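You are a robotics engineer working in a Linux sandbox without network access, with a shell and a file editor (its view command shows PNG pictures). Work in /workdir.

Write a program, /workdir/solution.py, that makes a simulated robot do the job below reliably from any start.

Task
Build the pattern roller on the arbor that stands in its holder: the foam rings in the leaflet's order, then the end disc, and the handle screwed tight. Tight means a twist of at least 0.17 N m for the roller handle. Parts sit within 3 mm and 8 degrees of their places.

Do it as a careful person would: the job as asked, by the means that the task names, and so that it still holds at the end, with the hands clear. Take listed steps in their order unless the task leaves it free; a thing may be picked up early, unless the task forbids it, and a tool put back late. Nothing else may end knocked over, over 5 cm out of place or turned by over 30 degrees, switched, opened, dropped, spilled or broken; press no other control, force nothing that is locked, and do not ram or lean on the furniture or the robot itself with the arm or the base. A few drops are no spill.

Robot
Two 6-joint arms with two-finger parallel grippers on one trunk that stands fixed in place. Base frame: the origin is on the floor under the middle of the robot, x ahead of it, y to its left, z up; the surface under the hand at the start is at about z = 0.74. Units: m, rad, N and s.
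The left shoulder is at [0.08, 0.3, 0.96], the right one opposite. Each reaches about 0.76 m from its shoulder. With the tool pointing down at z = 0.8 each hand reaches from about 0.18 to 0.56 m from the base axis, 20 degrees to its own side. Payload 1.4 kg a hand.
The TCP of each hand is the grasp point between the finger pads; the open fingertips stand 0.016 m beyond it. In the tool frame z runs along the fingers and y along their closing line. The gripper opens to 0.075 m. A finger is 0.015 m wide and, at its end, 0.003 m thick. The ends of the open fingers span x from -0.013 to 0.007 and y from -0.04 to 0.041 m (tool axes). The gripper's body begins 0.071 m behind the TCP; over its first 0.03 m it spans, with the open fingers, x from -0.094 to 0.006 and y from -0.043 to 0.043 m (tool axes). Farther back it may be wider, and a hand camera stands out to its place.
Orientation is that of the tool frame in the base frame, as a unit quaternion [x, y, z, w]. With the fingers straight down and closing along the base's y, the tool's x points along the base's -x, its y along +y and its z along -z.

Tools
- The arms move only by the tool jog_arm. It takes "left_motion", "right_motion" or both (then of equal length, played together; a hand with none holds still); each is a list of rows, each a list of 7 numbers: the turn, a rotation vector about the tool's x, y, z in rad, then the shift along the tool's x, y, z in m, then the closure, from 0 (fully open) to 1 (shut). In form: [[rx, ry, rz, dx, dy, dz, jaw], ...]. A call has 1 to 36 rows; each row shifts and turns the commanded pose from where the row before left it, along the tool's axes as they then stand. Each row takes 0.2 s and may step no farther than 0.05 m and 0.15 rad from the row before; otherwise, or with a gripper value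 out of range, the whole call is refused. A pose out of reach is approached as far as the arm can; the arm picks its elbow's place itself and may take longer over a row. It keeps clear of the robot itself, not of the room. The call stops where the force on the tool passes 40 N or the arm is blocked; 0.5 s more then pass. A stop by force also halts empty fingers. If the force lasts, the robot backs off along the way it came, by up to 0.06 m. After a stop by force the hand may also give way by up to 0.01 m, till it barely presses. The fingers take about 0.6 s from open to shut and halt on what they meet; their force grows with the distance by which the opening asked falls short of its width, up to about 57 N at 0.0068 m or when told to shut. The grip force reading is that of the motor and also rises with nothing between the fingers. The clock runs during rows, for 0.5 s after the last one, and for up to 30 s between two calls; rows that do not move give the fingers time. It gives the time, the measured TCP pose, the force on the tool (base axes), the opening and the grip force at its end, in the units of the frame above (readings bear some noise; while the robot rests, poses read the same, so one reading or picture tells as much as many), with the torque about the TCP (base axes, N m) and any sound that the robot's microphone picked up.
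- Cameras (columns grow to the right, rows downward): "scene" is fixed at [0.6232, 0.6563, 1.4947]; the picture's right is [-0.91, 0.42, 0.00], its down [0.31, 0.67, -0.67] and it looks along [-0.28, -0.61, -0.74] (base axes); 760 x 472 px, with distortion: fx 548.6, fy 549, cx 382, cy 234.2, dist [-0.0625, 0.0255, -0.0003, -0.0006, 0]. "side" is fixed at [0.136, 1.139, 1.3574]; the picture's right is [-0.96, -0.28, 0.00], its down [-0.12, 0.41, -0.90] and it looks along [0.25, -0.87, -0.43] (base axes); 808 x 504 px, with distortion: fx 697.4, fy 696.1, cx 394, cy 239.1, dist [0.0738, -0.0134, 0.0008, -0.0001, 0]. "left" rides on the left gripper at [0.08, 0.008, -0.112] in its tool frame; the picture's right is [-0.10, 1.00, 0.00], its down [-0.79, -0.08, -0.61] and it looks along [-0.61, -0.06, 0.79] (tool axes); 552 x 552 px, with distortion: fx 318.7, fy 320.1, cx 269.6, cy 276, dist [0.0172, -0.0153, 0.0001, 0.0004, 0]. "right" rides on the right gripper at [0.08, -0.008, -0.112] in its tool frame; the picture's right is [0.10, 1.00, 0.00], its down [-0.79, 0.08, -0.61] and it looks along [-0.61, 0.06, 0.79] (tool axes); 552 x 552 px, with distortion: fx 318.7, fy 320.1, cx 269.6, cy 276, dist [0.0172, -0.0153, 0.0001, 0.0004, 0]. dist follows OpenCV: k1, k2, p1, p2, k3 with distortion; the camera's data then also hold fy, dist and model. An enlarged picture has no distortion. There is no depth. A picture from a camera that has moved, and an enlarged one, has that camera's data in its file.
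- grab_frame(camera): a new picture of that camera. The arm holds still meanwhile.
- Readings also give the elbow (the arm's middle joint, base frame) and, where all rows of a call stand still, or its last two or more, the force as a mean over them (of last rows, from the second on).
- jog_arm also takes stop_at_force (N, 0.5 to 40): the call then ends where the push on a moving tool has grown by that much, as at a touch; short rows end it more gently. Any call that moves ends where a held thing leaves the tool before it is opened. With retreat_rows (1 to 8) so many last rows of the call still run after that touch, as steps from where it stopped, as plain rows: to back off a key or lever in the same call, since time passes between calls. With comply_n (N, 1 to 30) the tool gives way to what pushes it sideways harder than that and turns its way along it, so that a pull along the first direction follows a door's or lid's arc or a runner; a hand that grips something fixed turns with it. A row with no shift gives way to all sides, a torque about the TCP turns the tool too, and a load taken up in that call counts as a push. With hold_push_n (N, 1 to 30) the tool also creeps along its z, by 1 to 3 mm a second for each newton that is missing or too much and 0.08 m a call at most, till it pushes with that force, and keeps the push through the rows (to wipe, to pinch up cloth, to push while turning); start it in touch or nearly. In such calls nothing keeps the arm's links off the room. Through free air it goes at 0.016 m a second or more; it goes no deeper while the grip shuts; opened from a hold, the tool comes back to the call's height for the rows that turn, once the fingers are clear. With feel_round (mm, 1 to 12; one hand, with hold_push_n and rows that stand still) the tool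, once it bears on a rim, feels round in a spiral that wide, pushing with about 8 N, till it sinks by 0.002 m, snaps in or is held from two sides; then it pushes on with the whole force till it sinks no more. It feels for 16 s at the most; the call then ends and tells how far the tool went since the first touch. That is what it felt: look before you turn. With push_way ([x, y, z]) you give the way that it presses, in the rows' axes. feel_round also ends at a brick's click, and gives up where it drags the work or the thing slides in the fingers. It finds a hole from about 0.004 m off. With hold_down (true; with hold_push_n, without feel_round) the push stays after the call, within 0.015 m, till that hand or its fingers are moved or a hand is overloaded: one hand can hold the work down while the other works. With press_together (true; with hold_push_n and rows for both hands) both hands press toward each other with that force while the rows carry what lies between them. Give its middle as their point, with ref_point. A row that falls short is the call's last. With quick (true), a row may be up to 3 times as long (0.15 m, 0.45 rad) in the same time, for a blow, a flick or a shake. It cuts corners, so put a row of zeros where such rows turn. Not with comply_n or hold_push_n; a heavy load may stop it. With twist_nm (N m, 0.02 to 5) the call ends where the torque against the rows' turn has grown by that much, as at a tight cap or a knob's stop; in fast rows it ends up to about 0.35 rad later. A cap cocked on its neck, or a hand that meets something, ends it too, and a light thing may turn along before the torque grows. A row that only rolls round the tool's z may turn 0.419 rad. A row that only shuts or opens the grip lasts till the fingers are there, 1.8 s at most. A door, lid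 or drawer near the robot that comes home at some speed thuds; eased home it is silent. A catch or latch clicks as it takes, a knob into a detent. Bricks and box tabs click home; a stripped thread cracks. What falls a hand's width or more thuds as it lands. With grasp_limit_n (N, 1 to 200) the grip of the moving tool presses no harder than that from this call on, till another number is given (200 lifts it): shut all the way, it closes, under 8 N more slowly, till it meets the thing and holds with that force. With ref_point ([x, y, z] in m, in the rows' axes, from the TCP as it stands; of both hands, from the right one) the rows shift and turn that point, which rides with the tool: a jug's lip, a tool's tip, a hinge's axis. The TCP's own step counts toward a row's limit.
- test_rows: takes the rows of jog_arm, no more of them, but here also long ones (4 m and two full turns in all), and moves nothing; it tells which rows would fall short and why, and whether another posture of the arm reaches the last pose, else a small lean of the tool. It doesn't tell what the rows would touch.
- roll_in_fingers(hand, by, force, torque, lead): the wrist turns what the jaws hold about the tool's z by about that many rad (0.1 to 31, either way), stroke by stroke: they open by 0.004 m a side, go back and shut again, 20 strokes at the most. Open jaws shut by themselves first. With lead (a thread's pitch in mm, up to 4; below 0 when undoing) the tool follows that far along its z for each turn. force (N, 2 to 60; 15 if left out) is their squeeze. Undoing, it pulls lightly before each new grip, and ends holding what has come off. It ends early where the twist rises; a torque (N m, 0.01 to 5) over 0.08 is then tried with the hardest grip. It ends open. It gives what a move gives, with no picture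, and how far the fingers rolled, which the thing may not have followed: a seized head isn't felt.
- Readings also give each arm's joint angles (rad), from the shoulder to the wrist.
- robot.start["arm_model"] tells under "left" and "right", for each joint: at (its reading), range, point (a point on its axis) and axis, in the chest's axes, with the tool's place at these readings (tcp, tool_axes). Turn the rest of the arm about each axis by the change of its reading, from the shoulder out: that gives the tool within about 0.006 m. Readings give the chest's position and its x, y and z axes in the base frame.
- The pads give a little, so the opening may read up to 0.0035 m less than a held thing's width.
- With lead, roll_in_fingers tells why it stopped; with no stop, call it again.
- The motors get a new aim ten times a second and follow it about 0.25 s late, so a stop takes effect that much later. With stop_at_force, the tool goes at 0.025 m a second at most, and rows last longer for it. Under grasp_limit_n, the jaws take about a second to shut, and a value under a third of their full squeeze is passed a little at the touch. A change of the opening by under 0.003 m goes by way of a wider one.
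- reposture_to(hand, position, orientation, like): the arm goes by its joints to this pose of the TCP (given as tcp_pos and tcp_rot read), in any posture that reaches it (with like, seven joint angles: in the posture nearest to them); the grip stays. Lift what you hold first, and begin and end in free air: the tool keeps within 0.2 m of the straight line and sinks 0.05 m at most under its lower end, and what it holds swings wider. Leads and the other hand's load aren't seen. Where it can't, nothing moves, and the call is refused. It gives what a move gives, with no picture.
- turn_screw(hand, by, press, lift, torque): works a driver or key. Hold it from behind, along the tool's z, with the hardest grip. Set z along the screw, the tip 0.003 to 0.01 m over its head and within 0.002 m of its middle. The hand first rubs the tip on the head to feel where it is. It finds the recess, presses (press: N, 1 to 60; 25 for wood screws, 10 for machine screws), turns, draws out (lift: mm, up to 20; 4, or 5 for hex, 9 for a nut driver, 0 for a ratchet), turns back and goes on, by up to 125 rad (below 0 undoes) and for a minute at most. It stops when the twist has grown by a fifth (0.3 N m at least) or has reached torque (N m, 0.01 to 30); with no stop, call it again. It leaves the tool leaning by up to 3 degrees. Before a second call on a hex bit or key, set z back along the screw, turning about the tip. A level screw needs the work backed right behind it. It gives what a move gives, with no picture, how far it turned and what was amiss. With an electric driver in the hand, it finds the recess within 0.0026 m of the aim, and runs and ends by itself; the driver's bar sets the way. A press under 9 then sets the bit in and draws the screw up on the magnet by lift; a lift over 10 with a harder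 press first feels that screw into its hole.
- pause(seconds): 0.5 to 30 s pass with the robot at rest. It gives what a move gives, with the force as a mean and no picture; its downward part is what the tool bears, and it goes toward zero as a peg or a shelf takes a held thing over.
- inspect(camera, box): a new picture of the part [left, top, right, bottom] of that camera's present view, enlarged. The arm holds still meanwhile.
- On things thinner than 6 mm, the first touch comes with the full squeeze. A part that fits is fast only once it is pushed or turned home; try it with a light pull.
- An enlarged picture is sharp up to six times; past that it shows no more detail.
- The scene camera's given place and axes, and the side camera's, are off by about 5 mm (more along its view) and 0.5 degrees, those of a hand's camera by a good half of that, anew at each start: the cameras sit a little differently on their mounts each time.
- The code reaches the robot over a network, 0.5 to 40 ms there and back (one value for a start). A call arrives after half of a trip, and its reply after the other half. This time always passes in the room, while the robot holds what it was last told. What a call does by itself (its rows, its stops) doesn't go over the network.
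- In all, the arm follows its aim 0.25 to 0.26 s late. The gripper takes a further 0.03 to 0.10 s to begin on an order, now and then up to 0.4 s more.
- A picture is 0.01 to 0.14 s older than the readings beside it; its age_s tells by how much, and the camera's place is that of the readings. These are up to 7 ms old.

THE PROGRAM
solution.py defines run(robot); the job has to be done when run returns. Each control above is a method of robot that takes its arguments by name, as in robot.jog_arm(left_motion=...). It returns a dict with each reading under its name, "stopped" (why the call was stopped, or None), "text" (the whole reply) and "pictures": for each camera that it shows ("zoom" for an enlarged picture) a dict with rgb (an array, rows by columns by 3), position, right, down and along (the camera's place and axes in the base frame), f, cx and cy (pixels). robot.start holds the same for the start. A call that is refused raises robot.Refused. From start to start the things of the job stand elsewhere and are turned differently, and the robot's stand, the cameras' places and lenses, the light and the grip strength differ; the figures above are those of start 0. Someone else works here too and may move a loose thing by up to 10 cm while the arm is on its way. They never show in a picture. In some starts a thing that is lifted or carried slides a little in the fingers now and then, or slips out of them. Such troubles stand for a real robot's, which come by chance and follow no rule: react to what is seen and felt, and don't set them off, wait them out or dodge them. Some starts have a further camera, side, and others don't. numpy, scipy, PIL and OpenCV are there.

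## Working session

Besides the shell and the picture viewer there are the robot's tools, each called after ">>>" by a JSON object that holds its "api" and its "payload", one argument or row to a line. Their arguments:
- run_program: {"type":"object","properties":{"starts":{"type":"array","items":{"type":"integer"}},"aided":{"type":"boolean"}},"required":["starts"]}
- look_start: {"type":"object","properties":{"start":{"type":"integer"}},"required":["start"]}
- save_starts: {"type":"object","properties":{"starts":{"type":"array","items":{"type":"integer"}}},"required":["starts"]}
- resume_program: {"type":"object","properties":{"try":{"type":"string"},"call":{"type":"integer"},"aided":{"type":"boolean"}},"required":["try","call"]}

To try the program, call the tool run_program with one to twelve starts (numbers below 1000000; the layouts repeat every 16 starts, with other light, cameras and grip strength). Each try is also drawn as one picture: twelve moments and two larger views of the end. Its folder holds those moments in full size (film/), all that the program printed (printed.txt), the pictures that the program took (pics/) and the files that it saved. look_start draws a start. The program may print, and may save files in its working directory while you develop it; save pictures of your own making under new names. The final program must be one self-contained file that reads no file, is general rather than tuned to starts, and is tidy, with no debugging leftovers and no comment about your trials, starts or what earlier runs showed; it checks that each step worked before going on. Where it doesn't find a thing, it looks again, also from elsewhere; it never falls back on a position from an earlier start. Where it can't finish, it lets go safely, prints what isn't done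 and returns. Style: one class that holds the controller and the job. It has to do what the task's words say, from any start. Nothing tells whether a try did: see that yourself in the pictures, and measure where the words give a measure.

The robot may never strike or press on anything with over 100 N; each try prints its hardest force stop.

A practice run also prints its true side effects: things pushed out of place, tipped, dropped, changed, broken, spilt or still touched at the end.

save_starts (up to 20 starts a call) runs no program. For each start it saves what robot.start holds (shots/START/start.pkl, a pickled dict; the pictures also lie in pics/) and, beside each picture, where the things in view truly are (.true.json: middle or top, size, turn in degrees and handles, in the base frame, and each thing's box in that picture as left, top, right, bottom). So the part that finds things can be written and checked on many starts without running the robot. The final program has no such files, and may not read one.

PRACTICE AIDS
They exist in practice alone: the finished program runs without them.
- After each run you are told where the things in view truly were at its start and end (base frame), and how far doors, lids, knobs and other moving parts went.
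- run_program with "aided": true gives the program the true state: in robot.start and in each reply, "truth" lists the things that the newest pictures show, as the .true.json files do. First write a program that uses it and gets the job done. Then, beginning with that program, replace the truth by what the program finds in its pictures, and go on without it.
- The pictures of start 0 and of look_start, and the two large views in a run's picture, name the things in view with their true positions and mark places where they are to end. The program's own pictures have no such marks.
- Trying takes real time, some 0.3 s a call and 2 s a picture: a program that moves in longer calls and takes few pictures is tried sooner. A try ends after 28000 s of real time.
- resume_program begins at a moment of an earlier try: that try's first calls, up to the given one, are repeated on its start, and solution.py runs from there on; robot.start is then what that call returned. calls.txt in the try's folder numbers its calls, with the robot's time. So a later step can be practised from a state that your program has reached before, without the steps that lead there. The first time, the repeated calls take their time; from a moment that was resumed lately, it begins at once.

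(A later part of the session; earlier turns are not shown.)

```bash
cd /workdir && cat build.py; cat ol; cat lg; for s in 109 114 110; do echo == $s; awk '$2>560{printf "%s:%d:%s ", $1,$2,substr($4,1,4)}' runs/029_start$s/calls.txt | fold -w 200; echo; done; ls runs/029_start114/pics | tail -50
```

```text
import glob,sys
src=''.join(open(f).read() for f in sorted(glob.glob('/workdir/src/*.py')))
open('/workdir/core.py','w').write(src)
if len(sys.argv)>1:
    if sys.argv[1]=='final': open('/workdir/solution.py','w').write(src)
    else: open('/workdir/solution.py','w').write(src+'\n\n'+open('/workdir/dev.py').read()+'\n\n'+(open(sys.argv[1]).read() if sys.argv[1]!='dev' else ''))
#!/bin/bash
# ol run start [from] : outline
awk -F'[][]' -v a=${3:-0} -v b=${4:-99999} '$2>=a && $2<=b' /workdir/runs/$(printf %03d $1)_start$2/log.txt | grep -E '>>|!!|TEXT|DROPS|NOW|SLID|REFUSED|Error' | grep -v -E '>> (park|vantage|bring|line_up|mount|survey|anchor)|!! (fetch|bring|line_up|free_hands) (the|a|test|some)|!! .* test drop' | sed -E 's/  +/ /g; s/ t=.*//; s/name=//; s/hand=//; s/grasp=//' | cut -c1-${W:-130}
#!/bin/bash
# lg run start from to [exclude]
awk -F'[][]' -v a=$3 -v b=$4 '$2>=a && $2<=b' /workdir/runs/$(printf %03d $1)_start$2/log.txt | grep -v -E "${5:-moved}" | sed -E 's/  +/ /g; s/ t=.*//' | cut -c1-150
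== 109
231:562:jog_ 232:563:jog_ 233:565:jog_ 234:566:jog_ 235:566:insp 236:569:insp 237:569:insp 238:572:jog_ 239:572:insp 240:576:jog_ 241:579:jog_ 242:579:insp 243:589:jog_ 244:591:jog_ 245:598:jog_ 246:5
98:grab 247:600:jog_ 248:600:insp 249:602:jog_ 250:604:jog_ 251:607:jog_ 252:607:insp 253:612:jog_ 254:612:insp 255:614:insp 256:615:insp 257:617:jog_ 258:619:jog_ 259:620:jog_ 260:622:jog_ 261:623:jo
g_ 262:625:jog_ 263:627:jog_ 264:628:jog_ 265:630:jog_ 266:630:insp 267:633:insp 268:633:insp 269:635:jog_ 270:637:jog_ 271:638:jog_ 272:640:jog_ 273:641:jog_ 274:643:jog_ 275:644:jog_ 276:646:jog_ 27
7:646:insp 278:649:insp 279:649:insp 280:651:jog_ 281:651:insp 282:656:jog_ 283:658:jog_ 284:660:jog_ 285:660:insp 286:667:jog_ 287:667:grab 288:670:jog_ 289:670:insp 290:672:jog_ 291:674:jog_ 292:677
:jog_ 293:677:insp 294:687:jog_ 295:688:repo 296:688:grab 297:693:insp 298:693:insp 299:696:jog_ 300:697:jog_ 301:699:jog_ 302:699:insp 303:705:insp 304:706:insp 305:708:jog_ 306:709:jog_ 307:711:jog_
 308:712:jog_ 309:714:jog_ 310:715:jog_ 311:715:insp 312:722:insp 313:722:insp 314:724:jog_ 315:724:insp 316:730:insp 317:731:insp 318:733:jog_ 319:733:insp 320:747:jog_ 321:748:jog_ 322:753:jog_ 323:
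753:insp 324:755:jog_ 325:756:jog_ 326:758:jog_ 327:760:jog_ 328:762:jog_ 329:767:jog_ 330:768:jog_ 331:772:jog_ 332:772:insp 333:775:jog_ 334:779:jog_ 335:781:jog_ 336:785:jog_ 337:785:insp 338:788:j
og_ 339:792:jog_ 340:793:jog_ 341:797:jog_ 342:798:insp 343:799:jog_ 344:802:jog_ 345:806:jog_ 346:808:jog_ 347:812:jog_ 348:812:insp 349:814:jog_ 350:816:jog_ 351:820:jog_ 352:822:jog_ 353:826:jog_ 3
54:826:insp 355:829:jog_ 356:833:jog_ 357:834:jog_ 358:838:jog_ 359:838:insp 360:840:jog_ 361:843:jog_ 362:847:jog_ 363:848:jog_ 364:853:jog_ 365:853:insp 366:854:jog_ 367:856:jog_ 368:859:jog_ 369:86
3:jog_ 370:865:jog_ 371:869:jog_ 372:869:insp 373:871:jog_ 374:873:jog_ 375:875:jog_ 376:879:jog_ 377:881:jog_ 378:885:jog_ 379:885:insp 380:887:jog_ 381:889:jog_ 382:894:jog_ 383:895:jog_ 384:899:jog
_ 385:899:insp 386:901:jog_ 387:904:jog_ 388:908:jog_ 389:909:jog_ 390:914:jog_ 391:914:insp 392:916:jog_ 393:917:jog_ 394:919:jog_ 395:921:jog_ 396:926:jog_ 397:927:jog_ 398:932:jog_ 399:932:insp 400
:934:jog_ 401:935:jog_ 402:937:jog_ 403:940:jog_ 404:944:jog_ 405:945:jog_ 406:949:jog_ 407:949:insp 408:952:jog_ 409:956:jog_ 410:958:jog_ 411:962:jog_ 412:962:insp 413:965:jog_ 414:969:jog_ 415:970:
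jog_ 416:974:jog_ 417:974:insp 418:977:jog_ 419:981:jog_ 420:983:jog_ 421:987:jog_ 422:987:insp 423:989:jog_ 424:993:jog_ 425:995:jog_ 426:999:jog_ 427:999:insp 428:1001:jog_ 429:1003:jog_ 430:1006:jo
g_ 431:1008:jog_ 432:1010:jog_ 433:1013:jog_ 434:1015:jog_ 435:1016:jog_ 436:1021:jog_ 437:1021:insp 438:1023:jog_ 439:1025:jog_ 440:1028:jog_ 441:1030:jog_ 442:1032:jog_ 443:1035:jog_ 444:1037:jog_ 4
45:1038:jog_ 446:1042:jog_ 447:1042:insp 448:1044:jog_ 449:1047:jog_ 450:1050:jog_ 451:1052:jog_ 452:1055:jog_ 453:1057:jog_ 454:1058:jog_ 455:1062:jog_ 456:1062:insp 457:1065:jog_ 458:1067:jog_ 459:1
070:jog_ 460:1073:jog_ 461:1075:jog_ 462:1078:jog_ 463:1079:jog_ 464:1083:jog_ 465:1083:insp 466:1085:jog_ 467:1087:jog_ 468:1090:jog_ 469:1092:jog_ 470:1094:jog_ 471:1097:jog_ 472:1099:jog_ 473:1101:
jog_ 474:1105:jog_ 475:1105:insp 476:1107:jog_ 477:1110:jog_ 478:1112:jog_ 479:1115:jog_ 480:1117:jog_ 481:1120:jog_ 482:1121:jog_ 483:1125:jog_ 484:1125:insp 485:1127:jog_ 486:1130:jog_ 487:1132:jog_
 488:1135:jog_ 489:1137:jog_ 490:1139:jog_ 491:1141:jog_ 492:1143:jog_ 493:1145:jog_ 494:1147:jog_ 495:1147:insp 496:1148:jog_ 497:1151:jog_ 498:1154:jog_ 499:1156:jog_ 500:1162:jog_ 501:1163:repo 
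== 114
212:565:jog_ 213:565:insp 214:565:insp 215:566:insp 216:568:jog_ 217:571:jog_ 218:573:jog_ 219:574:jog_ 220:574:insp 221:575:insp 222:575:insp 223:578:jog_ 224:578:insp 225:580:jog_ 226:583:jog_ 227:5
83:insp 228:591:jog_ 229:598:jog_ 230:598:grab 231:601:jog_ 232:601:insp 233:603:jog_ 234:605:jog_ 235:608:jog_ 236:608:insp 237:617:jog_ 238:618:insp 239:622:insp 240:623:insp 241:626:jog_ 242:628:jo
g_ 243:629:jog_ 244:629:insp 245:632:insp 246:633:insp 247:636:jog_ 248:636:insp 249:641:jog_ 250:643:jog_ 251:645:jog_ 252:645:insp 253:652:jog_ 254:652:grab 255:655:jog_ 256:655:insp 257:657:jog_ 25
8:659:jog_ 259:662:jog_ 260:662:insp 261:679:jog_ 262:679:insp 263:691:insp 264:691:insp 265:695:jog_ 266:696:jog_ 267:696:insp 268:705:insp 269:706:insp 270:708:jog_ 271:709:jog_ 272:709:insp 273:718
:insp 274:719:insp 275:721:jog_ 276:721:insp 277:729:insp 278:730:insp 279:732:jog_ 280:733:jog_ 281:735:jog_ 282:736:jog_ 283:738:jog_ 284:739:jog_ 285:739:insp 286:748:insp 287:748:insp 288:750:jog_
 289:751:jog_ 290:753:jog_ 291:755:jog_ 292:756:jog_ 293:758:jog_ 294:759:jog_ 295:761:jog_ 296:761:insp 297:770:insp 298:770:insp 299:772:jog_ 300:773:jog_ 301:775:jog_ 302:776:jog_ 303:778:jog_ 304:
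779:jog_ 305:781:jog_ 306:783:jog_ 307:783:insp 308:791:insp 309:791:insp 310:794:jog_ 311:794:insp 312:806:jog_ 313:806:insp 314:814:insp 315:814:insp 316:816:jog_ 317:818:jog_ 318:819:jog_ 319:821:j
og_ 320:822:jog_ 321:824:jog_ 322:825:jog_ 323:827:jog_ 324:827:insp 325:836:insp 326:836:insp 327:838:jog_ 328:840:jog_ 329:841:jog_ 330:843:jog_ 331:844:jog_ 332:846:jog_ 333:847:jog_ 334:849:jog_ 3
35:849:insp 336:853:insp 337:853:insp 338:855:jog_ 339:857:jog_ 340:858:jog_ 341:860:jog_ 342:861:jog_ 343:863:jog_ 344:864:jog_ 345:866:jog_ 346:866:insp 347:874:insp 348:875:insp 349:877:jog_ 350:87
8:jog_ 351:880:jog_ 352:881:jog_ 353:883:jog_ 354:884:jog_ 355:886:jog_ 356:887:jog_ 357:887:insp 358:896:insp 359:896:insp 360:898:jog_ 361:899:jog_ 362:901:jog_ 363:903:jog_ 364:904:jog_ 365:906:jog
_ 366:907:jog_ 367:909:jog_ 368:909:insp 369:918:insp 370:918:insp 371:920:jog_ 372:921:jog_ 373:923:jog_ 374:925:jog_ 375:926:jog_ 376:928:jog_ 377:929:jog_ 378:931:jog_ 379:931:insp 380:937:insp 381
:937:insp 382:939:jog_ 383:939:insp 384:948:jog_ 385:949:jog_ 386:953:jog_ 387:953:insp 388:955:jog_ 389:958:jog_ 390:963:jog_ 391:964:jog_ 392:970:jog_ 393:970:insp 394:973:jog_ 395:979:jog_ 396:981:
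jog_ 397:987:jog_ 398:987:insp 399:990:jog_ 400:996:jog_ 401:998:jog_ 402:1004:jog_ 403:1004:insp 404:1007:jog_ 405:1013:jog_ 406:1015:jog_ 407:1021:jog_ 408:1021:insp 409:1023:jog_ 410:1030:jog_ 411:
1031:jog_ 412:1037:jog_ 413:1037:insp 414:1040:jog_ 415:1046:jog_ 416:1048:jog_ 417:1054:jog_ 418:1054:insp 419:1057:jog_ 420:1063:jog_ 421:1065:jog_ 422:1071:jog_ 423:1071:insp 424:1074:jog_ 425:1080
:jog_ 426:1081:jog_ 427:1088:jog_ 428:1088:insp 429:1091:jog_ 430:1098:jog_ 431:1099:jog_ 432:1105:jog_ 433:1105:insp 434:1108:jog_ 435:1114:jog_ 436:1115:jog_ 437:1122:jog_ 438:1122:insp 439:1124:jog
_ 440:1127:jog_ 441:1129:jog_ 442:1131:jog_ 443:1134:jog_ 444:1136:jog_ 445:1138:jog_ 446:1141:jog_ 447:1143:jog_ 448:1145:jog_ 449:1148:jog_ 450:1150:jog_ 451:1152:jog_ 452:1154:jog_ 453:1160:jog_ 45
4:1160:insp 455:1162:jog_ 456:1165:jog_ 457:1167:jog_ 458:1170:jog_ 459:1172:jog_ 460:1175:jog_ 461:1177:jog_ 462:1180:jog_ 463:1182:jog_ 464:1184:jog_ 465:1187:jog_ 466:1189:jog_ 467:1191:jog_ 468:11
93:jog_ 469:1195:jog_ 470:1197:jog_ 471:1197:insp 472:1199:jog_ 473:1201:jog_ 474:1206:jog_ 475:1208:jog_ 476:1216:jog_ 
== 110
257:565:jog_ 258:565:insp 259:567:jog_ 260:574:jog_ 261:575:jog_ 262:581:jog_ 263:581:insp 264:584:jog_ 265:591:jog_ 266:592:jog_ 267:598:jog_ 268:598:insp 269:601:jog_ 270:607:jog_ 271:609:jog_ 272:6
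15:jog_ 273:615:insp 274:617:jog_ 275:619:jog_ 276:625:jog_ 277:627:jog_ 278:633:jog_ 279:633:insp 280:636:jog_ 281:642:jog_ 282:643:jog_ 283:649:jog_ 284:649:insp 285:652:jog_ 286:658:jog_ 287:660:jo
g_ 288:666:jog_ 289:666:insp 290:669:jog_ 291:675:jog_ 292:677:jog_ 293:683:jog_ 294:683:insp 295:686:jog_ 296:692:jog_ 297:693:jog_ 298:700:jog_ 299:700:insp 300:702:jog_ 301:704:jog_ 302:707:jog_ 30
3:709:jog_ 304:712:jog_ 305:714:jog_ 306:716:jog_ 307:719:jog_ 308:722:jog_ 309:724:jog_ 310:726:jog_ 311:729:jog_ 312:730:jog_ 313:736:jog_ 314:736:insp 315:738:jog_ 316:741:jog_ 317:743:jog_ 318:746
:jog_ 319:748:jog_ 320:751:jog_ 321:753:jog_ 322:756:jog_ 323:759:jog_ 324:761:jog_ 325:763:jog_ 326:765:jog_ 327:767:jog_ 328:769:jog_ 329:769:insp 330:770:jog_ 331:772:jog_ 332:776:jog_ 333:779:jog_
 334:783:jog_ 
390_zoom.json
390_zoom.png
391_zoom.json
391_zoom.png
400_zoom.json
400_zoom.png
401_zoom.json
401_zoom.png
403_zoom.json
403_zoom.png
412_zoom.json
412_zoom.png
413_zoom.json
413_zoom.png
414_zoom.json
414_zoom.png
423_zoom.json
423_zoom.png
424_zoom.json
424_zoom.png
425_zoom.json
425_zoom.png
427_zoom.json
427_zoom.png
432_zoom.json
432_zoom.png
438_zoom.json
438_zoom.png
443_zoom.json
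443_zoom.png
449_zoom.json
449_zoom.png
454_zoom.json
454_zoom.png
459_zoom.json
459_zoom.png
464_zoom.json
464_zoom.png
470_zoom.json
470_zoom.png
475_zoom.json
475_zoom.png
480_zoom.json
480_zoom.png
486_zoom.json
486_zoom.png
502_zoom.json
502_zoom.png
520_zoom.json
520_zoom.png
```

```bash
cd /workdir && cp solution.py tmp/final_029.py && python build.py dev && cat dev.py | head -120
```

```text
import sys, os, pickle, time, traceback
sys.path.insert(0, '/workdir')
import draw
np.set_printoptions(precision=1, suppress=True, linewidth=220, floatmode='fixed')
LOG = open('log.txt', 'w', buffering=1); os.makedirs('dbg', exist_ok=True); os.makedirs('snap', exist_ok=True)
T0 = time.time()
class Tap:
    def __init__(s, robot, n=0):
        s.r = robot; s.start = robot.start; s.Refused = robot.Refused; s.n = n; s.f = open('replies.pkl', 'wb'); s.truth = robot.start.get('truth')
        pickle.dump((0, 'start', None, robot.start), s.f)
    def __getattr__(s, name):
        def call(**k):
            s.n += 1
            try: r = getattr(s.r, name)(**k)
            except s.Refused as e:
                log('REFUSED', name, e); pickle.dump((s.n, name, k, str(e)), s.f); raise
            s.truth = r.get('truth', s.truth)
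            pickle.dump((s.n, name, k, {**r, 'pictures': {c: {a: b for a, b in p.items() if a != 'rgb'} for c, p in r['pictures'].items()}}), s.f); s.f.flush()
            extra = [l for l in r['text'].split('\n') if not l.startswith(('t:', 'left_', 'right_', 'chest', 'left joints', 'right joints', 'stops so far')) and 'f, cx and cy' not in l]
            if name not in ('inspect', 'grab_frame') and (extra or r['stopped']): log('TEXT', r['stopped'], extra)
            return r
        return call
TAP = None
def log(*a): print(f'[{TAP.n if TAP else 0}]', *a, file=LOG)
def deg(a): return np.degrees(a)
def six(d): return f'{deg(d[:3])} {d[3:]*1e3}'
class Dev(RollerBuilder):
    def snap(s, tag):
        pickle.dump({k: v for k, v in s.__dict__.items() if k not in ('robot', 'shapes', 'things', 'reply')} | {'things': {n: (t.kind, t.parent, t.pose) for n, t in s.things.items()}, 'reply': {k: v for k, v in s.reply.items() if k != 'pictures'}}, open(f'snap/{TAP.n:04d}_{tag}.pkl', 'wb'))
    @classmethod
    def load(cls, robot, path):
        s = cls(Record(start=pickle.load(open('/workdir/shots/0/start.pkl', 'rb')))); d = pickle.load(open(path, 'rb'))
        for h in HANDS: d['arms'][h] = Record(**{**vars(s.arms[h]), **vars(d['arms'][h])})
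        s.__dict__.update(d); s.robot = robot
        s.things = {n: Record(moves=0, touched=False, kind=k, parent=p, pose=T, shape=finger_shape(round(s.arms[p].width, 3)) if k == 'fingers' else s.shapes[k]) for n, (k, p, T) in s.things.items()}
        return s
    def fit(s, view, name, *a, **k):
        f = s.lastfit = super().fit(view, name, *a, **k); return f
    def observe(s, view, name, *a, **k):
        ok = super().observe(view, name, *a, **k); f = s.lastfit
        if f is not None:
            log(f'   obs {view.camera} {name}: {ok} m{f.match:.2f} c{f.colour:.2f} o{f.odd:.1f} s{f.share:.2f}')
            if ok is False or (view.camera in HANDS and view.f > 400) or view.f > 2000:
                try: cv2.imwrite(f'dbg/{TAP.n:04d}_{view.camera[:2]}_{name.replace(" ", "")}.jpg', draw.crop(s, view, name, f, 390, f'{TAP.n} {ok}'))
                except Exception: pass
        return ok
    def search(s, view, name, *a, **k):
        ok = super().search(view, name, *a, **k)
        log('   search', view.camera, name, ok, s.pose(name)[:3, 3] * 1e3 if ok else ''); return ok
    def travel(s, hand, corners, *a, **k):
        arm = s.arms[hand]; q0 = arm.q; super().travel(hand, corners, *a, **k)
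        log('   travel', hand, len(corners), 'err', (arm.q - corners[-1]) * 1e3, difference(s.tool(hand), s.tool(hand, corners[-1]))[3:] * 1e3, 'mv', (corners[-1] - q0) * 1e3 if abs(corners[-1] - q0).max() < .05 else '')
    def sight(s, hand, *a, **k):
        s.state(hand, 'moved'); super().sight(hand, *a, **k); s.state(hand, 'seen ')
    def check_hold(s, hand, view):
        n = s.arms[hand].held; a = s.relative(n, hand); super().check_hold(hand, view); c = difference(s.relative(n, hand), a)
        if norm(c[3:]) > 0.002 or norm(c[:3]) > 0.08: log('SLID', n, six(c))
    def enter(s, hand, *a, **k):
        super().enter(hand, *a, **k); s.state(hand, 'entered'); s.true(s.arms[hand].held)
    def let_go(s, hand, *a, **k):
        n = s.arms[hand].held; s.state(hand, 'let_go'); super().let_go(hand, *a, **k); s.true(n)
    def gauge(s, hand):
        s.snap('gauge'); g = super().gauge(hand); log('GAP %.2f' % (g * 1e3), six(difference(s.relative('handle', 'arbor'), upright([0, 0, 0], yaw_of(s.relative('handle', 'arbor')))))); s.true('handle'); return g
    def twist(s, hand, *a, **k):
        h = s.heading(hand); t = super().twist(hand, *a, **k); log('STROKE %.0f -> %.0f' % (deg(h), deg(s.heading(hand))), t, s.reply[hand + '_contact_force'], s.arms[hand].width); return t
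    def plan_strokes(s, hand):
        p = super().plan_strokes(hand); log('STROKES', deg(np.array(p))); return p
    def state(s, hand, tag=''):
        r = s.reply; arm = s.arms[hand]
        log(tag, 'rel', six(difference(s.relative(arm.held, 'arbor'), upright([0, 0, 0], np.round(yaw_of(s.relative(arm.held, 'arbor')) / (np.pi / 2)) * np.pi / 2 if arm.held in s.rings else yaw_of(s.relative(arm.held, 'arbor'))))) if arm.held else '', 'F', r.get(hand + '_mean force', r[hand + '_contact_force']), r[hand + '_ft_torque'], 'w', arm.width, r[hand + '_grip_force'])
    def true(s, name):
        k = {'holder': 'arbor', 'handle': 'roller handle'}.get(name, s.things[name].kind); p = s.pose(name)
        c = [t for t in TAP.truth or [] if k in t['name']]
        if c:
            t = min(c, key=lambda t: norm(p[:3, 3] - t['centre'])); log('TRUE', name, t['centre'], t['yaw'], t['tilt'], t['foot_top_z'], 'est', p[:3, 3] * 1e3, '%.1f' % deg(yaw_of(p)))
def _traced(n):
    def f(s, *a, **k):
        if n in SNAP: s.snap(n)
        log('>>', n, *[(' '.join(f'{u}={np.round(v, 2).tolist()}' if isinstance(v, (float, tuple)) else f'{u}={v}' for u, v in vars(x).items() if not isinstance(v, np.ndarray)) if isinstance(x, Record) else x) for x in a if not isinstance(x, np.ndarray)], f't={s.reply.get("t")} real={time.time() - T0:.0f} cpu={time.process_time():.0f}')
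        try: return getattr(RollerBuilder, n)(s, *a, **k)
        except RuntimeError as e: log('!!', n, e); raise
    return f
SNAP = ('pick', 'fetch', 'mount', 'screw', 'free_hands', 'check_arbor', 'start_thread', 'line_up', 'set_down', 'hunt')
for _n in SNAP + ('survey', 'bring', 'park', 'vantage', 'anchor', 'unscrew', 'find_bore'):
    if hasattr(RollerBuilder, _n): setattr(Dev, _n, _traced(_n))
def begin(robot, snap=None):
    global TAP
    TAP = Tap(robot, int(os.path.basename(snap)[:4]) if snap else 0)
    return Dev.load(TAP, snap) if snap else Dev(TAP)
def run(robot):
    b = begin(robot)
    try: b.run()
    except Exception: log(traceback.format_exc()); raise
    import resource; log('END', resource.getrusage(0).ru_maxrss // 1024, 'MB', f't={b.reply.get("t")} real={time.time() - T0:.0f} cpu={time.process_time():.0f}')
```

>>> {"api": "run_program", "payload": {
  "starts": [114,109,112],
  "aided": true
}}

```text
start 114: the program ran to its end; ended at 1075 s after 477 calls; force stops 0; side effects: none; picture: runs/030_start114/film.png
truly, at the start (base frame, m): dotted ring middle [0.6, -0.126, 0.748], turned -56.0 degrees; ribbed ring middle [0.496, -0.26, 0.748], turned 24.0 degrees; diamond pattern ring middle [0.373, 0.114, 0.748], turned -179.0 degrees; striped ring middle [0.46, -0.095, 0.748], turned -25.0 degrees; diamond pattern ring middle [0.589, -0.039, 0.748], turned -144.0 degrees; ribbed ring middle [0.393, 0.012, 0.748], turned -173.0 degrees; dotted ring middle [0.266, -0.091, 0.748], turned -81.0 degrees; end disc middle [0.342, -0.08, 0.745], turned -16.0 degrees; roller handle middle [0.494, -0.189, 0.77], turned -33.0 degrees; roller arbor middle [0.46, 0.0, 0.847], turned -90.0 degrees; ball castor middle [0.4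, -0.354, 0.759], turned 90.0 degrees; ball castor middle [0.4, -0.41, 0.759], turned 90.0 degrees; ball castor middle [0.46, -0.382, 0.759], turned 90.0 degrees; ball castor middle [0.4, -0.466, 0.759], turned 90.0 degrees; ball castor middle [0.46, -0.438, 0.759], turned 90.0 degrees; bed rest middle [0.455, 0.34, 0.763], turned 0.0 degrees
truly, at the end (base frame, m): dotted ring middle [0.461, 0.001, 0.819], turned -89.0 degrees; ribbed ring middle [0.46, 0.0, 0.835], turned -1.0 degrees; diamond pattern ring middle [0.46, 0.0, 0.851], turned -179.0 degrees; striped ring middle [0.46, 0.0, 0.867], turned -89.0 degrees; diamond pattern ring middle [0.46, 0.0, 0.883], turned -90.0 degrees; ribbed ring middle [0.46, 0.0, 0.899], turned 178.0 degrees; dotted ring middle [0.46, 0.0, 0.915], turned -3.0 degrees; end disc middle [0.46, 0.0, 0.928], turned -24.0 degrees; roller handle middle [0.46, 0.0, 0.963], turned 7.0 degrees; white spacer block middle [0.455, 0.457, 0.762], turned -90.0 degrees; black saddle block middle [0.455, 0.515, 0.752], turned -90.0 degrees; red clamp block middle [0.455, 0.399, 0.751], turned -90.0 degrees; bed rest middle [0.455, 0.34, 0.763], turned 0.0 degrees; hand wheel middle [0.553, 0.373, 0.774], turned -180.0 degrees; thumb nut middle [0.55, 0.453, 0.747], turned 90.0 degrees; thumb nut middle [0.55, 0.515, 0.747], turned 90.0 degrees
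The roller is built and its handle is tight.

start 109: the program ran to its end; ended at 1189 s after 512 calls; force stops 0; side effects: none; picture: runs/030_start109/film.png
truly, at the start (base frame, m): dotted ring middle [0.376, -0.05, 0.748], turned 67.0 degrees; ribbed ring middle [0.547, -0.147, 0.748], turned 12.0 degrees; diamond pattern ring middle [0.689, -0.072, 0.748], turned -32.0 degrees; striped ring middle [0.656, 0.035, 0.748], turned 142.0 degrees; diamond pattern ring middle [0.423, -0.277, 0.748], turned -116.0 degrees; ribbed ring middle [0.552, 0.242, 0.748], turned -23.0 degrees; dotted ring middle [0.384, 0.17, 0.748], turned 80.0 degrees; end disc middle [0.704, 0.143, 0.745], turned 145.0 degrees; roller handle middle [0.534, 0.138, 0.77], turned -113.0 degrees; roller arbor middle [0.56, 0.0, 0.847], turned -90.0 degrees; white spacer block middle [0.555, 0.457, 0.762], turned -90.0 degrees; black saddle block middle [0.555, 0.515, 0.752], turned -90.0 degrees; red clamp block middle [0.555, 0.399, 0.751], turned -90.0 degrees; bed rest middle [0.555, 0.34, 0.763], turned 0.0 degrees; ball castor middle [0.5, -0.354, 0.759], turned 90.0 degrees
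truly, at the end (base frame, m): dotted ring middle [0.56, 0.0, 0.915], turned -6.0 degrees; ribbed ring middle [0.56, 0.001, 0.835], turned 89.0 degrees; diamond pattern ring middle [0.56, 0.001, 0.883], turned -3.0 degrees; striped ring middle [0.56, 0.0, 0.867], turned 177.0 degrees; diamond pattern ring middle [0.56, 0.0, 0.851], turned -92.0 degrees; ribbed ring middle [0.56, 0.0, 0.899], turned -5.0 degrees; dotted ring middle [0.56, 0.0, 0.819], turned -1.0 degrees; end disc middle [0.56, 0.0, 0.928], turned 127.0 degrees; roller handle middle [0.56, 0.0, 0.963], turned -128.0 degrees; white spacer block middle [0.555, 0.457, 0.762], turned -90.0 degrees; black saddle block middle [0.555, 0.515, 0.752], turned -90.0 degrees; red clamp block middle [0.555, 0.399, 0.751], turned -90.0 degrees; bed rest middle [0.555, 0.34, 0.763], turned 0.0 degrees
The roller is built and its handle is tight.

start 112: the program ran to its end; ended at 840 s after 343 calls; force stops 0; side effects: none; picture: runs/030_start112/film.png
truly, at the start (base frame, m): dotted ring middle [0.431, 0.355, 0.748], turned 107.0 degrees; ribbed ring middle [0.311, -0.186, 0.748], turned -170.0 degrees; diamond pattern ring middle [0.407, 0.217, 0.748], turned -142.0 degrees; striped ring middle [0.604, -0.129, 0.748], turned 175.0 degrees; diamond pattern ring middle [0.356, 0.06, 0.748], turned -165.0 degrees; ribbed ring middle [0.332, 0.307, 0.748], turned 166.0 degrees; dotted ring middle [0.522, -0.01, 0.748], turned 173.0 degrees; end disc middle [0.371, -0.04, 0.745], turned -26.0 degrees; roller handle middle [0.484, 0.155, 0.77], turned 119.0 degrees; ball castor middle [0.4, -0.31, 0.759], turned 90.0 degrees; ball castor middle [0.4, -0.254, 0.759], turned 90.0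 degrees; ball castor middle [0.46, -0.282, 0.759], turned 90.0 degrees; ball castor middle [0.4, -0.366, 0.759], turned 90.0 degrees; ball castor middle [0.46, -0.338, 0.759], turned 90.0 degrees; baren sole middle [0.45, -0.5, 0.784], turned -90.0 degrees; roller arbor middle [0.46, 0.1, 0.847], turned -90.0 degrees
truly, at the end (base frame, m): dotted ring middle [0.46, 0.1, 0.819], turned 90.0 degrees; ribbed ring middle [0.46, 0.1, 0.899], turned -94.0 degrees; diamond pattern ring middle [0.46, 0.1, 0.851], turned 178.0 degrees; striped ring middle [0.46, 0.1, 0.867], turned -93.0 degrees; diamond pattern ring middle [0.46, 0.099, 0.883], turned 177.0 degrees; ribbed ring middle [0.46, 0.1, 0.835], turned -180.0 degrees; dotted ring middle [0.46, 0.1, 0.915], turned 174.0 degrees; end disc middle [0.46, 0.1, 0.928], turned -14.0 degrees; roller handle middle [0.46, 0.1, 0.963], turned 176.0 degrees; ball castor middle [0.4, -0.366, 0.759], turned 90.0 degrees; baren sole middle [0.45, -0.5, 0.784], turned -90.0 degrees; bed rest middle [0.455, 0.44, 0.763], turned 0.0 degrees; white spacer block middle [0.455, 0.557, 0.762], turned -90.0 degrees; red clamp block middle [0.455, 0.499, 0.751], turned -90.0 degrees; ball castor middle [0.4, -0.31, 0.759], turned 90.0 degrees; ball castor middle [0.46, -0.338, 0.759], turned 90.0 degrees
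The roller is built and its handle is tight.
```

```bash
cd /workdir && cp tmp/final_029.py solution.py && ./ol 30 114; for s in 114 109 112; do echo == $s; grep -E 'STROKE|GAP' runs/030_start$s/log.txt | tail -9 | cut -c1-110; done; cat src/d_move.py
```

```text
[0] >> hunt ['holder']
[20] >> hunt ['diamond ring 1', 'diamond ring 2', 'dotted ring 1', 'dotted ring 2', 'ribbed ring 1', 'ribbed ring 2', 'striped rin
[20] >> fetch dotted
[20] >> pick cost=0.11 dotted ring 1 right [0.92, 0.52, 0.0] direct=True
[46] >> fetch ribbed
[46] >> pick cost=0.2 ribbed ring 2 right [1.14, 0.44, 0.0] direct=True
[75] >> fetch diamond
[75] >> pick cost=0.02 diamond ring 2 left [-0.62, 0.52, 0.0] direct=True
[100] >> fetch striped
[100] >> pick cost=0.19 striped ring 1 right [1.34, 0.52, 0.0] direct=True
[126] >> fetch diamond
[126] >> pick cost=0.11 diamond ring 1 right [0.19, 0.52, 0.0] direct=True
[154] >> fetch ribbed
[154] >> pick cost=0.8 ribbed ring 1 left [-0.19, 0.66, 0.0] direct=True
[182] >> fetch dotted
[182] >> pick cost=0.4 dotted ring 2 left [-2.31, 0.59, 0.0] direct=True
[217] >> fetch disc
[217] >> pick cost=0.02 disc right [0.66, 0.44, 0.0] direct=True
[349] >> fetch handle
[349] >> pick cost=1.52 handle right [-0.04, 0.44, 0.0] direct=False
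[357] >> set_down right
[364] >> pick cost=0.08 handle left [-0.78, 0.52, 0.0] direct=True
[375] >> start_thread left
[389] >> screw
[472] >> free_hands
== 114
[464] STROKE -59 -> -70 0.13 [2.0, -1.2, 2.0] 0.0234
[465] STROKE -70 -> -76 0.17 [0.6, -1.4, -1.1] 0.0234
[466] STROKE -76 -> -81 0.21 [-0.9, 0.1, -0.5] 0.0234
[467] STROKE -81 -> -84 0.23 [2.1, -2.4, 2.0] 0.0234
[468] STROKE -84 -> -86 0.3 [-3.4, 1.1, 0.3] 0.0234
[469] STROKE -86 -> -89 0.28 [5.6, -3.2, 2.5] 0.0234
[470] STROKE -89 -> -85 0.0 [-4.8, 2.2, -0.6] 0.0234
[472] GAP -0.35 [-0.0 -0.6  0.0] [ -0.5   0.8 192.8]
[473] STROKES [  41.0   28.0 -102.0]
== 109
[499] STROKE -14 -> -24 0.13 [-2.3, 0.7, 0.0] 0.0234
[500] STROKE -24 -> -32 0.24 [5.7, -4.0, 3.4] 0.0234
[501] STROKE -32 -> -35 0.22 [6.2, -4.5, 3.1] 0.0234
[502] STROKE -35 -> -38 0.25 [2.3, -1.9, 1.4] 0.0234
[503] STROKE -38 -> -40 0.29 [-0.4, -0.3, 0.4] 0.0234
[504] STROKE -40 -> -43 0.36 [-1.6, -1.1, -1.0] 0.0234
[505] STROKE -43 -> -40 -0.04 [-6.6, 3.7, -0.1] 0.0234
[507] GAP -0.22 [ 0.1 -1.0 -0.0] [  0.1   0.8 192.9]
[508] STROKES [ 47.0   4.4 -65.6]
== 112
[327] STROKE -87 -> -90 0.23 [-2.1, 0.4, -0.1] 0.0233
[330] GAP -0.13 [-0.3 -0.1 -0.0] [ -0.2   0.2 192.9]
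[332] STROKE 30 -> 28 0.25 [1.9, -2.2, 1.0] 0.0235
[333] STROKE 28 -> 26 0.28 [2.8, -4.3, 2.0] 0.0235
[334] STROKE 26 -> 23 0.37 [1.5, -2.3, 0.6] 0.0235
[335] STROKE 23 -> 20 0.4 [3.2, -4.1, 2.1] 0.0235
[336] STROKE 20 -> 25 0.01 [0.1, -0.6, -0.1] 0.0235
[338] GAP -0.09 [-0.5 -0.1 -0.0] [ -0.1   0.2 192.9]
[339] STROKES [ 34.0  38.4 -91.6]
    # ----- moving -----

    def read(self, reply):
        """Takes in the readings of a reply. The joint angles are sharpened by the tool's place."""
        self.reply = reply
        for hand, arm in self.arms.items():
            q = np.array(reply[hand + "_joint angles"])[JOINTS]
            tool, slope = self.forward(hand, q)
            told = frame(reply[hand + "_tcp_pos"], Rotation.from_quat(reply[hand + "_tcp_rot"]).as_matrix())
            weighted = slope.T * [0.1, 0.1, 0.1, 8, 8, 8]
            q = q + solve(weighted @ slope + np.eye(6), weighted @ difference(told, tool))
            moved = np.maximum(abs(q - arm.q) - 0.001, 0)
            kept, slot = np.exp(-moved / SLACK_TRAVEL - norm(moved)), self.slots[hand + " slack"]
            self.x[slot] *= kept
            self.cov[slot] *= kept[:, None]
            self.cov[:, slot] *= kept
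            self.loosen(hand + " slack", SLACK * np.sqrt(1 - kept ** 2))
            arm.q, arm.width = q, reply[hand + "_gripper_width"]
            self.things[hand + " fingers"].shape = finger_shape(round(arm.width, 3))

    def rows(self, hand, aims):
        """The rows that take the commanded pose through the poses of these joint angles."""
        arm = self.arms[hand]
        poses = self.forward(hand, np.vstack([arm.aim, aims]))[0]
        return {hand + "_motion": np.c_[difference(inv(poses[:-1]) @ poses[1:], np.eye(4)),
                                        np.full(len(aims), arm.jaw)].tolist()}

    def send(self, hand, aims, jaw=None, **options):
        arm = self.arms[hand]
        arm.jaw = arm.jaw if jaw is None else jaw
        aims = self.subdivide(hand, [arm.aim, *aims], 0.047, 0.14)
        for first in range(0, len(aims), 36):
            self.read(self.robot.jog_arm(**self.rows(hand, aims[first:first + 36]), **options))
            arm.aim = aims[first:first + 36][-1]
            reason = self.reply["stopped"] or ("out of reach" if "out of reach" in self.reply["text"] else None)
            if reason:
                arm.aim = arm.q
                self.anchor(hand)
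                raise RuntimeError(f"the {hand} arm fell short: {reason}")

    def anchor(self, hand):
        """Rows are relative, so one that falls short shifts all later ones. This sets the commanded pose anew."""
        aim = self.arms[hand].aim
        pose = self.forward(hand, aim)[0]
        with contextlib.suppress(self.robot.Refused):
            self.read(self.robot.reposture_to(
                hand=hand, position=pose[:3, 3].tolist(), like=np.insert(aim, 2, 0).tolist(),
                orientation=Rotation.from_matrix(pose[:3, :3]).as_quat().tolist()))

    def burden(self, hand, q):
        """The factor on each joint's friction: the shoulder's grows with the reach."""
        return np.where(np.arange(6) == 1, 0.25 + 1.75 * abs(self.forward(hand, q)[1][5, 1]), 1)

    def lead(self, hand, path):
        """Aims for a path: each joint is led by as much as its friction holds it back. The last aim slackens."""
        arm = self.arms[hand]
        way, last, aims = np.zeros(6), arm.q, []
        for q in path:
            moving, drag = abs(q - last) > 0.001, arm.drag * self.burden(hand, q)
            way, last = np.where(moving, np.sign(q - last), way), np.where(moving, q, last)
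            aims.append(last + drag.mean(0) + way * (drag[0] - drag[1]) / 2)
        return np.clip(aims + [last + drag.mean(0)], *arm.limits.T)

    def subdivide(self, hand, corners, shift, angle):
        """The path through these joint angles in steps no longer than given, without its first point."""
        path = []
        for start, end in zip(corners[:-1], corners[1:]):
            poses = self.forward(hand, np.linspace(start, end, 9))[0]
            steps = difference(poses[1:], poses[:-1])
            count = 8 * max(norm(steps[:, 3:], axis=1).max() / shift, norm(steps[:, :3], axis=1).max() / angle)
            path += list(np.linspace(start, end, int(max(count, abs(end - start).max() / angle / 1.5)) + 2)[1:])

    def travel(self, hand, corners, jaw=None, step=0.035, free=True):
        """Moves along joint angles, eases to rest and slackens. In free air it notes how far each joint trails."""
        arm = self.arms[hand]
        path = self.subdivide(hand, [arm.q, *corners], step, 0.11)
        before = np.vstack([arm.q, path])[-2]
        ease = [0.45, 0.72, 0.88, 0.96, 1, 1, 1] if abs(path[-1] - before).max() > 0.03 else [0.6, 1, 1, 1]
        path = np.vstack([path[:-1], before + np.outer(ease, path[-1] - before)])
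        aims = self.lead(hand, path)
        self.send(hand, aims, jaw)
        driven = free & (np.sign(DRAG) * (path[-1] - before) > 0.0015)
        stuck = abs(arm.q - before) < 0.001
        trail = DRAG * np.clip((aims[-2] - arm.q) / self.burden(hand, arm.q) / DRAG, 0.1, 2.5)
        arm.drag += driven * np.where(stuck, 0.6, 0.3) * np.clip(trail - arm.drag, -0.008, 0.008)

    def misfit(self, hand, pose, play):
        """How far the held part, or else the tool, is from where the tool's pose would put it, in units of the play.

        play: the turn, the level shift and the rise that may remain. Also gives the change per joint angle.
        """
        arm = self.arms[hand]
        part, tool = self.pose(arm.held or hand), self.tool(hand)
        slope = self.forward(hand, arm.q)[1]
        slope[3:] += np.cross(slope[:3].T, part[:3, 3] - tool[:3, 3]).T
        scale = np.repeat(play, (3, 2, 1))
        return difference(pose @ inv(tool) @ part, part) / scale, slope / scale[:, None]

    def inch(self, hand, pose, play):
        """One small move toward a pose. Each joint that moves stops a little off, so few are moved."""
        error, slope = self.misfit(hand, pose, play)
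        choices = np.array(list(itertools.product((0, 1), repeat=6)))[1:]
        slopes = slope * choices[:, None]
        back = np.swapaxes(slopes, 1, 2)
        steps = solve(back @ slopes + 50 * np.eye(6), back @ error[:, None])[..., 0]
        left = 3 * norm(error - steps @ slope.T, axis=1) ** 2 + choices @ (SCATTER * norm(slope, axis=0)) ** 2
        self.travel(hand, [self.arms[hand].q + steps[left.argmin()]], step=0.006)

    def straight(self, hand, pose, step=0.02, free=True):
        """Moves the tool to a pose on a straight line."""
        start = self.tool(hand)
        change = difference(pose, start)
        shares = np.linspace(0, 1, int(max(norm(change[3:]) / 0.015, norm(change[:3]) / 0.1)) + 2)[1:]
        q, reached = self.joints_for(hand, nudge(start, np.outer(shares, change)), self.arms[hand].q)
        if not reached[-1]:
            raise RuntimeError(f"a pose is out of the {hand} arm's reach")
        self.travel(hand, q, step=step, free=free)

    def settle(self, hand, pose, play):
        """Brings the tool to a nearby pose and works off what friction leaves over."""
        def distance():
            return norm(difference(pose, self.tool(hand)) * [0.1, 0.1, 0.1, 1, 1, 1])

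        if distance() > 0.008:
            self.straight(hand, pose, 0.008)
        for count in range(8):
            if norm(self.misfit(hand, pose, play)[0]) < 1:
                break
            if count > 1 and distance() > 0.011:
                raise RuntimeError(f"something is in the {hand} hand's way")
            self.inch(hand, pose, play)

    def rise(self, hand, height):
        """Lifts the tool, as far as the arm can."""
        poses = lifted(self.tool(hand), np.linspace(0, height, int(height / 0.02) + 2)[1:, None])
        self.travel(hand, self.joints_for(hand, poses, self.arms[hand].q)[0], step=0.025)

    def dipped(self, hand, q, depth):
        """The joint angles after sinking by the shoulder alone, which is straight down at the arbor's top."""
        return q - np.eye(6)[1] * depth / self.forward(hand, q)[1][5, 1]

    def grip(self, hand, width, rows=3, **options):
        self.send(hand, np.tile(self.arms[hand].aim, (rows, 1)), closure(width), **options)

    # ----- planning -----

    def joints_for(self, hand, poses, seed=None):
        """The joint readings that put the tool truly at the poses, and whether they do."""
        arm = self.arms[hand]
        low, high = np.maximum(arm.limits[:, 0] + 0.04, STRETCH), arm.limits[:, 1] - 0.04
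        q = np.broadcast_to([0, 0.6, 1.4, 0.7, 1.57, 0] if seed is None else seed, poses.shape[:-2] + (6,)).copy()
        if seed is None:
            wrist = poses[..., :3, 3] - 0.18 * poses[..., :3, 2] - arm.points[0]
            q[..., 0] = np.arctan2(wrist[..., 1], wrist[..., 0]) * arm.axes[0, 2]
        scale = np.array([0.2, 0.2, 0.2, 1, 1, 1])
        for _ in range(22):
            error = difference(poses, self.tool(hand, q)) * scale
            if abs(error).max() < 2e-5:
                break
            slope = self.forward(hand, q)[1] * scale[:, None]
            back = np.swapaxes(slope, -1, -2)
            step = solve(back @ slope + 2e-5 * np.eye(6), back @ error[..., None])[..., 0]
            q = np.clip(q + step / np.maximum(1, abs(step).max(-1, keepdims=True) / 0.4), low, high)
        return q, abs(error).max(-1) < 2e-4

    def strain(self, hand, q):
        """Grows as a joint nears its end or the arm its full stretch."""
        low, high = self.arms[hand].limits.T
        room = np.minimum(q - np.maximum(low, STRETCH), high - q)
        return (np.maximum(1 - room / [0.2, 0.2, 0.45, 0.2, 0.3, 0.2], 0) ** 2).sum(-1)

    def posts(self, skip):
        """The known things as upright cylinders: x, y, radius and the height of the top."""
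        posts = [MAST]
        for name in self.known():
            thing, pose = self.things[name], self.pose(name)
            if name not in (*skip, "leaflet") and thing.parent not in HANDS:
                for radius, top in POSTS.get(thing.kind, POSTS["ring"]):
                    lean = radius * norm(pose[:2, 2])
                    posts += [[*point[:2], radius, point[2] + lean]
                              for point in carry(pose, np.outer([1] if lean < 0.002 else [0, 0.5, 1], top * UP))]
        return np.array(posts)

    def room_at(self, points):
        cells = np.clip(((points - GRID[0, 0])[..., :2] / CELL).astype(int), 0, np.array(self.room.shape) - 1)
        return self.room[cells[..., 0], cells[..., 1]]

    def clearance(self, hand, q, width=None, skip=()):
        """For sets of joint readings: the least gap to what is known, and to table not seen bare."""
        arm, other = self.arms[hand], HANDS[hand == "left"]
        fingers = FINGER_BALLS + [0, (arm.width if width is None else width) / 2, 0, 0]
        carried = np.r_[fingers, fingers * [1, -1, 1, 1]]
        if arm.held:
            radius, top = POSTS.get(self.things[arm.held].kind, POSTS["ring"])[0]
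            rim = carry(self.relative(arm.held, hand),
                        lathe(12, (radius - 0.004, 0.004), (radius - 0.004, top - 0.004)))
            carried = np.r_[carried, np.c_[rim, np.full(len(rim), 0.004)]]
        tool, upper = self.tool(hand, q), np.count_nonzero(arm.body[:, 0] < 2)
        balls = np.concatenate([self.body(hand, q), carry(tool, carried[:, :3])], -2)
        radii = np.r_[arm.body[:, 4], carried[:, 3]]
        x, y, z = np.moveaxis(balls, -1, 0)
        reckoned = carry(self.forward(hand, q)[0] @ inv(tool), balls)
        gap = distance_to(PLATFORM, [balls, reckoned]).min(0)
        if self.order:
            gap = np.minimum(gap, distance_to(LEAFLET, carry(inv(self.pose("leaflet")), balls)) + 0.005)
        in_hand = np.r_[arm.body[:, 0] == 5, np.ones(len(carried), bool)]
        for i in range(upper):
            gap = np.minimum(gap, norm(balls - balls[..., i, None, :], axis=-1) - radii[i] - 0.01 + ~in_hand)
        gap = np.minimum(gap, z - TABLE + 0.1 * ("table" in skip) * (np.arange(len(radii)) >= len(arm.body)))
        for post_x, post_y, radius, top in self.posts(skip):
            beside, above = np.hypot(x - post_x, y - post_y) - radius, z - top
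            gap = np.minimum(gap, np.hypot(np.maximum(beside, 0), np.maximum(above, 0))
                             + np.minimum(np.maximum(beside, above), 0))
        if other not in skip:
            for middle, radius in zip(self.body(other, self.arms[other].q)[::3], self.arms[other].body[::3, 4]):
                gap = np.minimum(gap, norm(balls - middle, axis=-1) - radius - 0.03)
            gap = np.minimum(gap, norm(balls - self.tool(other)[:3, 3], axis=-1) - 0.06)
        unknown = np.hypot(self.room_at(balls), np.maximum(z - TABLE - CLUTTER_HEIGHT, 0))
        return (gap - radii)[..., upper:].min(-1), (unknown - radii)[..., upper:].min(-1)

    def route(self, hand, goal, width=None):
        """Joint angles to pass on a clear way to the goal."""
        arm = self.arms[hand]
        ends = np.array([arm.q, goal])
        at_ends = np.array(self.clearance(hand, ends, width))

        def shortfall(corners):
            path = self.subdivide(hand, [arm.q, *corners], 0.012, 0.08)
            from_ends = norm(path[:, None] - ends, axis=-1)
            wanted = np.minimum((at_ends[:, None] - 0.003 + 0.04 * from_ends).min(-1), [[0.035], [0.02]])
            return np.maximum(wanted - self.clearance(hand, path, width), 0).max(1) @ [1, 0.15]

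        def raised(q, by):
            return np.clip(q + by * np.array([0, -0.6, 0.3, 0.1, 0, 0]),
                           arm.limits[:, 0] + 0.05, arm.limits[:, 1] - 0.05)

        ways = [[goal]] + [[raised(q, by) for q, by in zip(ends, lifts) if by] + [goal]
                           for lifts in sorted(itertools.product((0, 0.3, 0.7, 1.2, 1.8), repeat=2), key=sum)[1:]]
        ways += [[raised(q + self.random.normal(size=6) * [0.3, 0.1, 0.05, 0.3, 0.3, 0.3],
                         self.random.uniform(0.5, 1.6)) for q in ends] + [goal] for _ in range(40)]
        misses = []
        for way in ways:
            misses.append(shortfall(way))
            if misses[-1] == 0:
                break
        if min(misses) > 0.012:
            raise RuntimeError(f"the {hand} arm has no clear way")
        return ways[int(np.argmin(misses))]

    def go(self, hand, goal, width=None):
        self.travel(hand, self.route(hand, goal, width), None if width is None else closure(width))
        if (abs(self.arms[hand].q - goal) > ASTRAY).any():
            self.anchor(hand)

    def bearing(self, hand, point):
        """The direction from the arm's foot to a point."""
        away = point - self.arms[hand].points[0]
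        return np.arctan2(away[..., 1], away[..., 0])

    def park(self, hand):
        """Folds the arm high and to its own side, where it hides least from the scene camera."""
        arm = self.arms[hand]
        if arm.rest is None:
            outward = np.sign(arm.points[0, 1]) * arm.axes[0, 2]
            choices = [np.array([outward * swing, lean, 1.75 - lean, 1.0, 1.57, 0])
                       for swing in (0.7, 0.3, 1.1, 1.5) for lean in (-0.2, -0.4)]
            middle = self.pose("holder")[:3, 3] if "holder" in self.known() else np.array([0.45, 0, TABLE])
            area = GRID[::8, ::8].reshape(-1, 3)
            back = inv(self.eye("scene"))
            area = carry(back, area[(norm(area - middle, axis=1) < 0.33) & (area[:, 0] > 0.2)])
            arm.rest = min(choices, key=lambda q: self.hidden(
                area, [], np.c_[carry(back, self.body(hand, q)), arm.body[:, 4] + 0.03]).sum())
        if abs(arm.rest - arm.q).max() > 0.1:
            self.go(hand, arm.rest)

    def vantage(self, hand, target, distance, swing=0.0, slant=0.95):
        """Takes the hand's camera to where it sees the target, from about this far, this side and this high."""
        arm = self.arms[hand]
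        wishes = np.array(list(itertools.product((0.8, 1, 1.25, 1.6), (-0.6, -0.3, 0, 0.3, 0.6),
                                                 (-0.4, -0.2, 0, 0.2, 0.4))))
        heading, slants = self.bearing(hand, target) + swing + wishes[:, 1], slant + wishes[:, 2]
        sight = np.c_[np.cos(heading) * np.cos(slants), np.sin(heading) * np.cos(slants), -np.sin(slants)]
        rotations = attitude(heading, 1.28 - slants)
        q, reached = self.joints_for(
            hand, frame(target - distance * wishes[:, :1] * sight - rotations @ arm.mount[:3, 3], rotations))
        usable = reached & (np.minimum(*self.clearance(hand, q)) > 0.04)
        if "holder" not in self.known():
            usable &= self.tool(hand, q)[:, 2, 3] > TABLE + STUD_TOP + 0.07
        cost = ((wishes - [1, 0, 0]) ** 2).sum(1) + 0.3 * self.strain(hand, q)
        if usable.any():
            self.go(hand, q[np.where(usable, cost, np.inf).argmin()])
        return usable.any()
```

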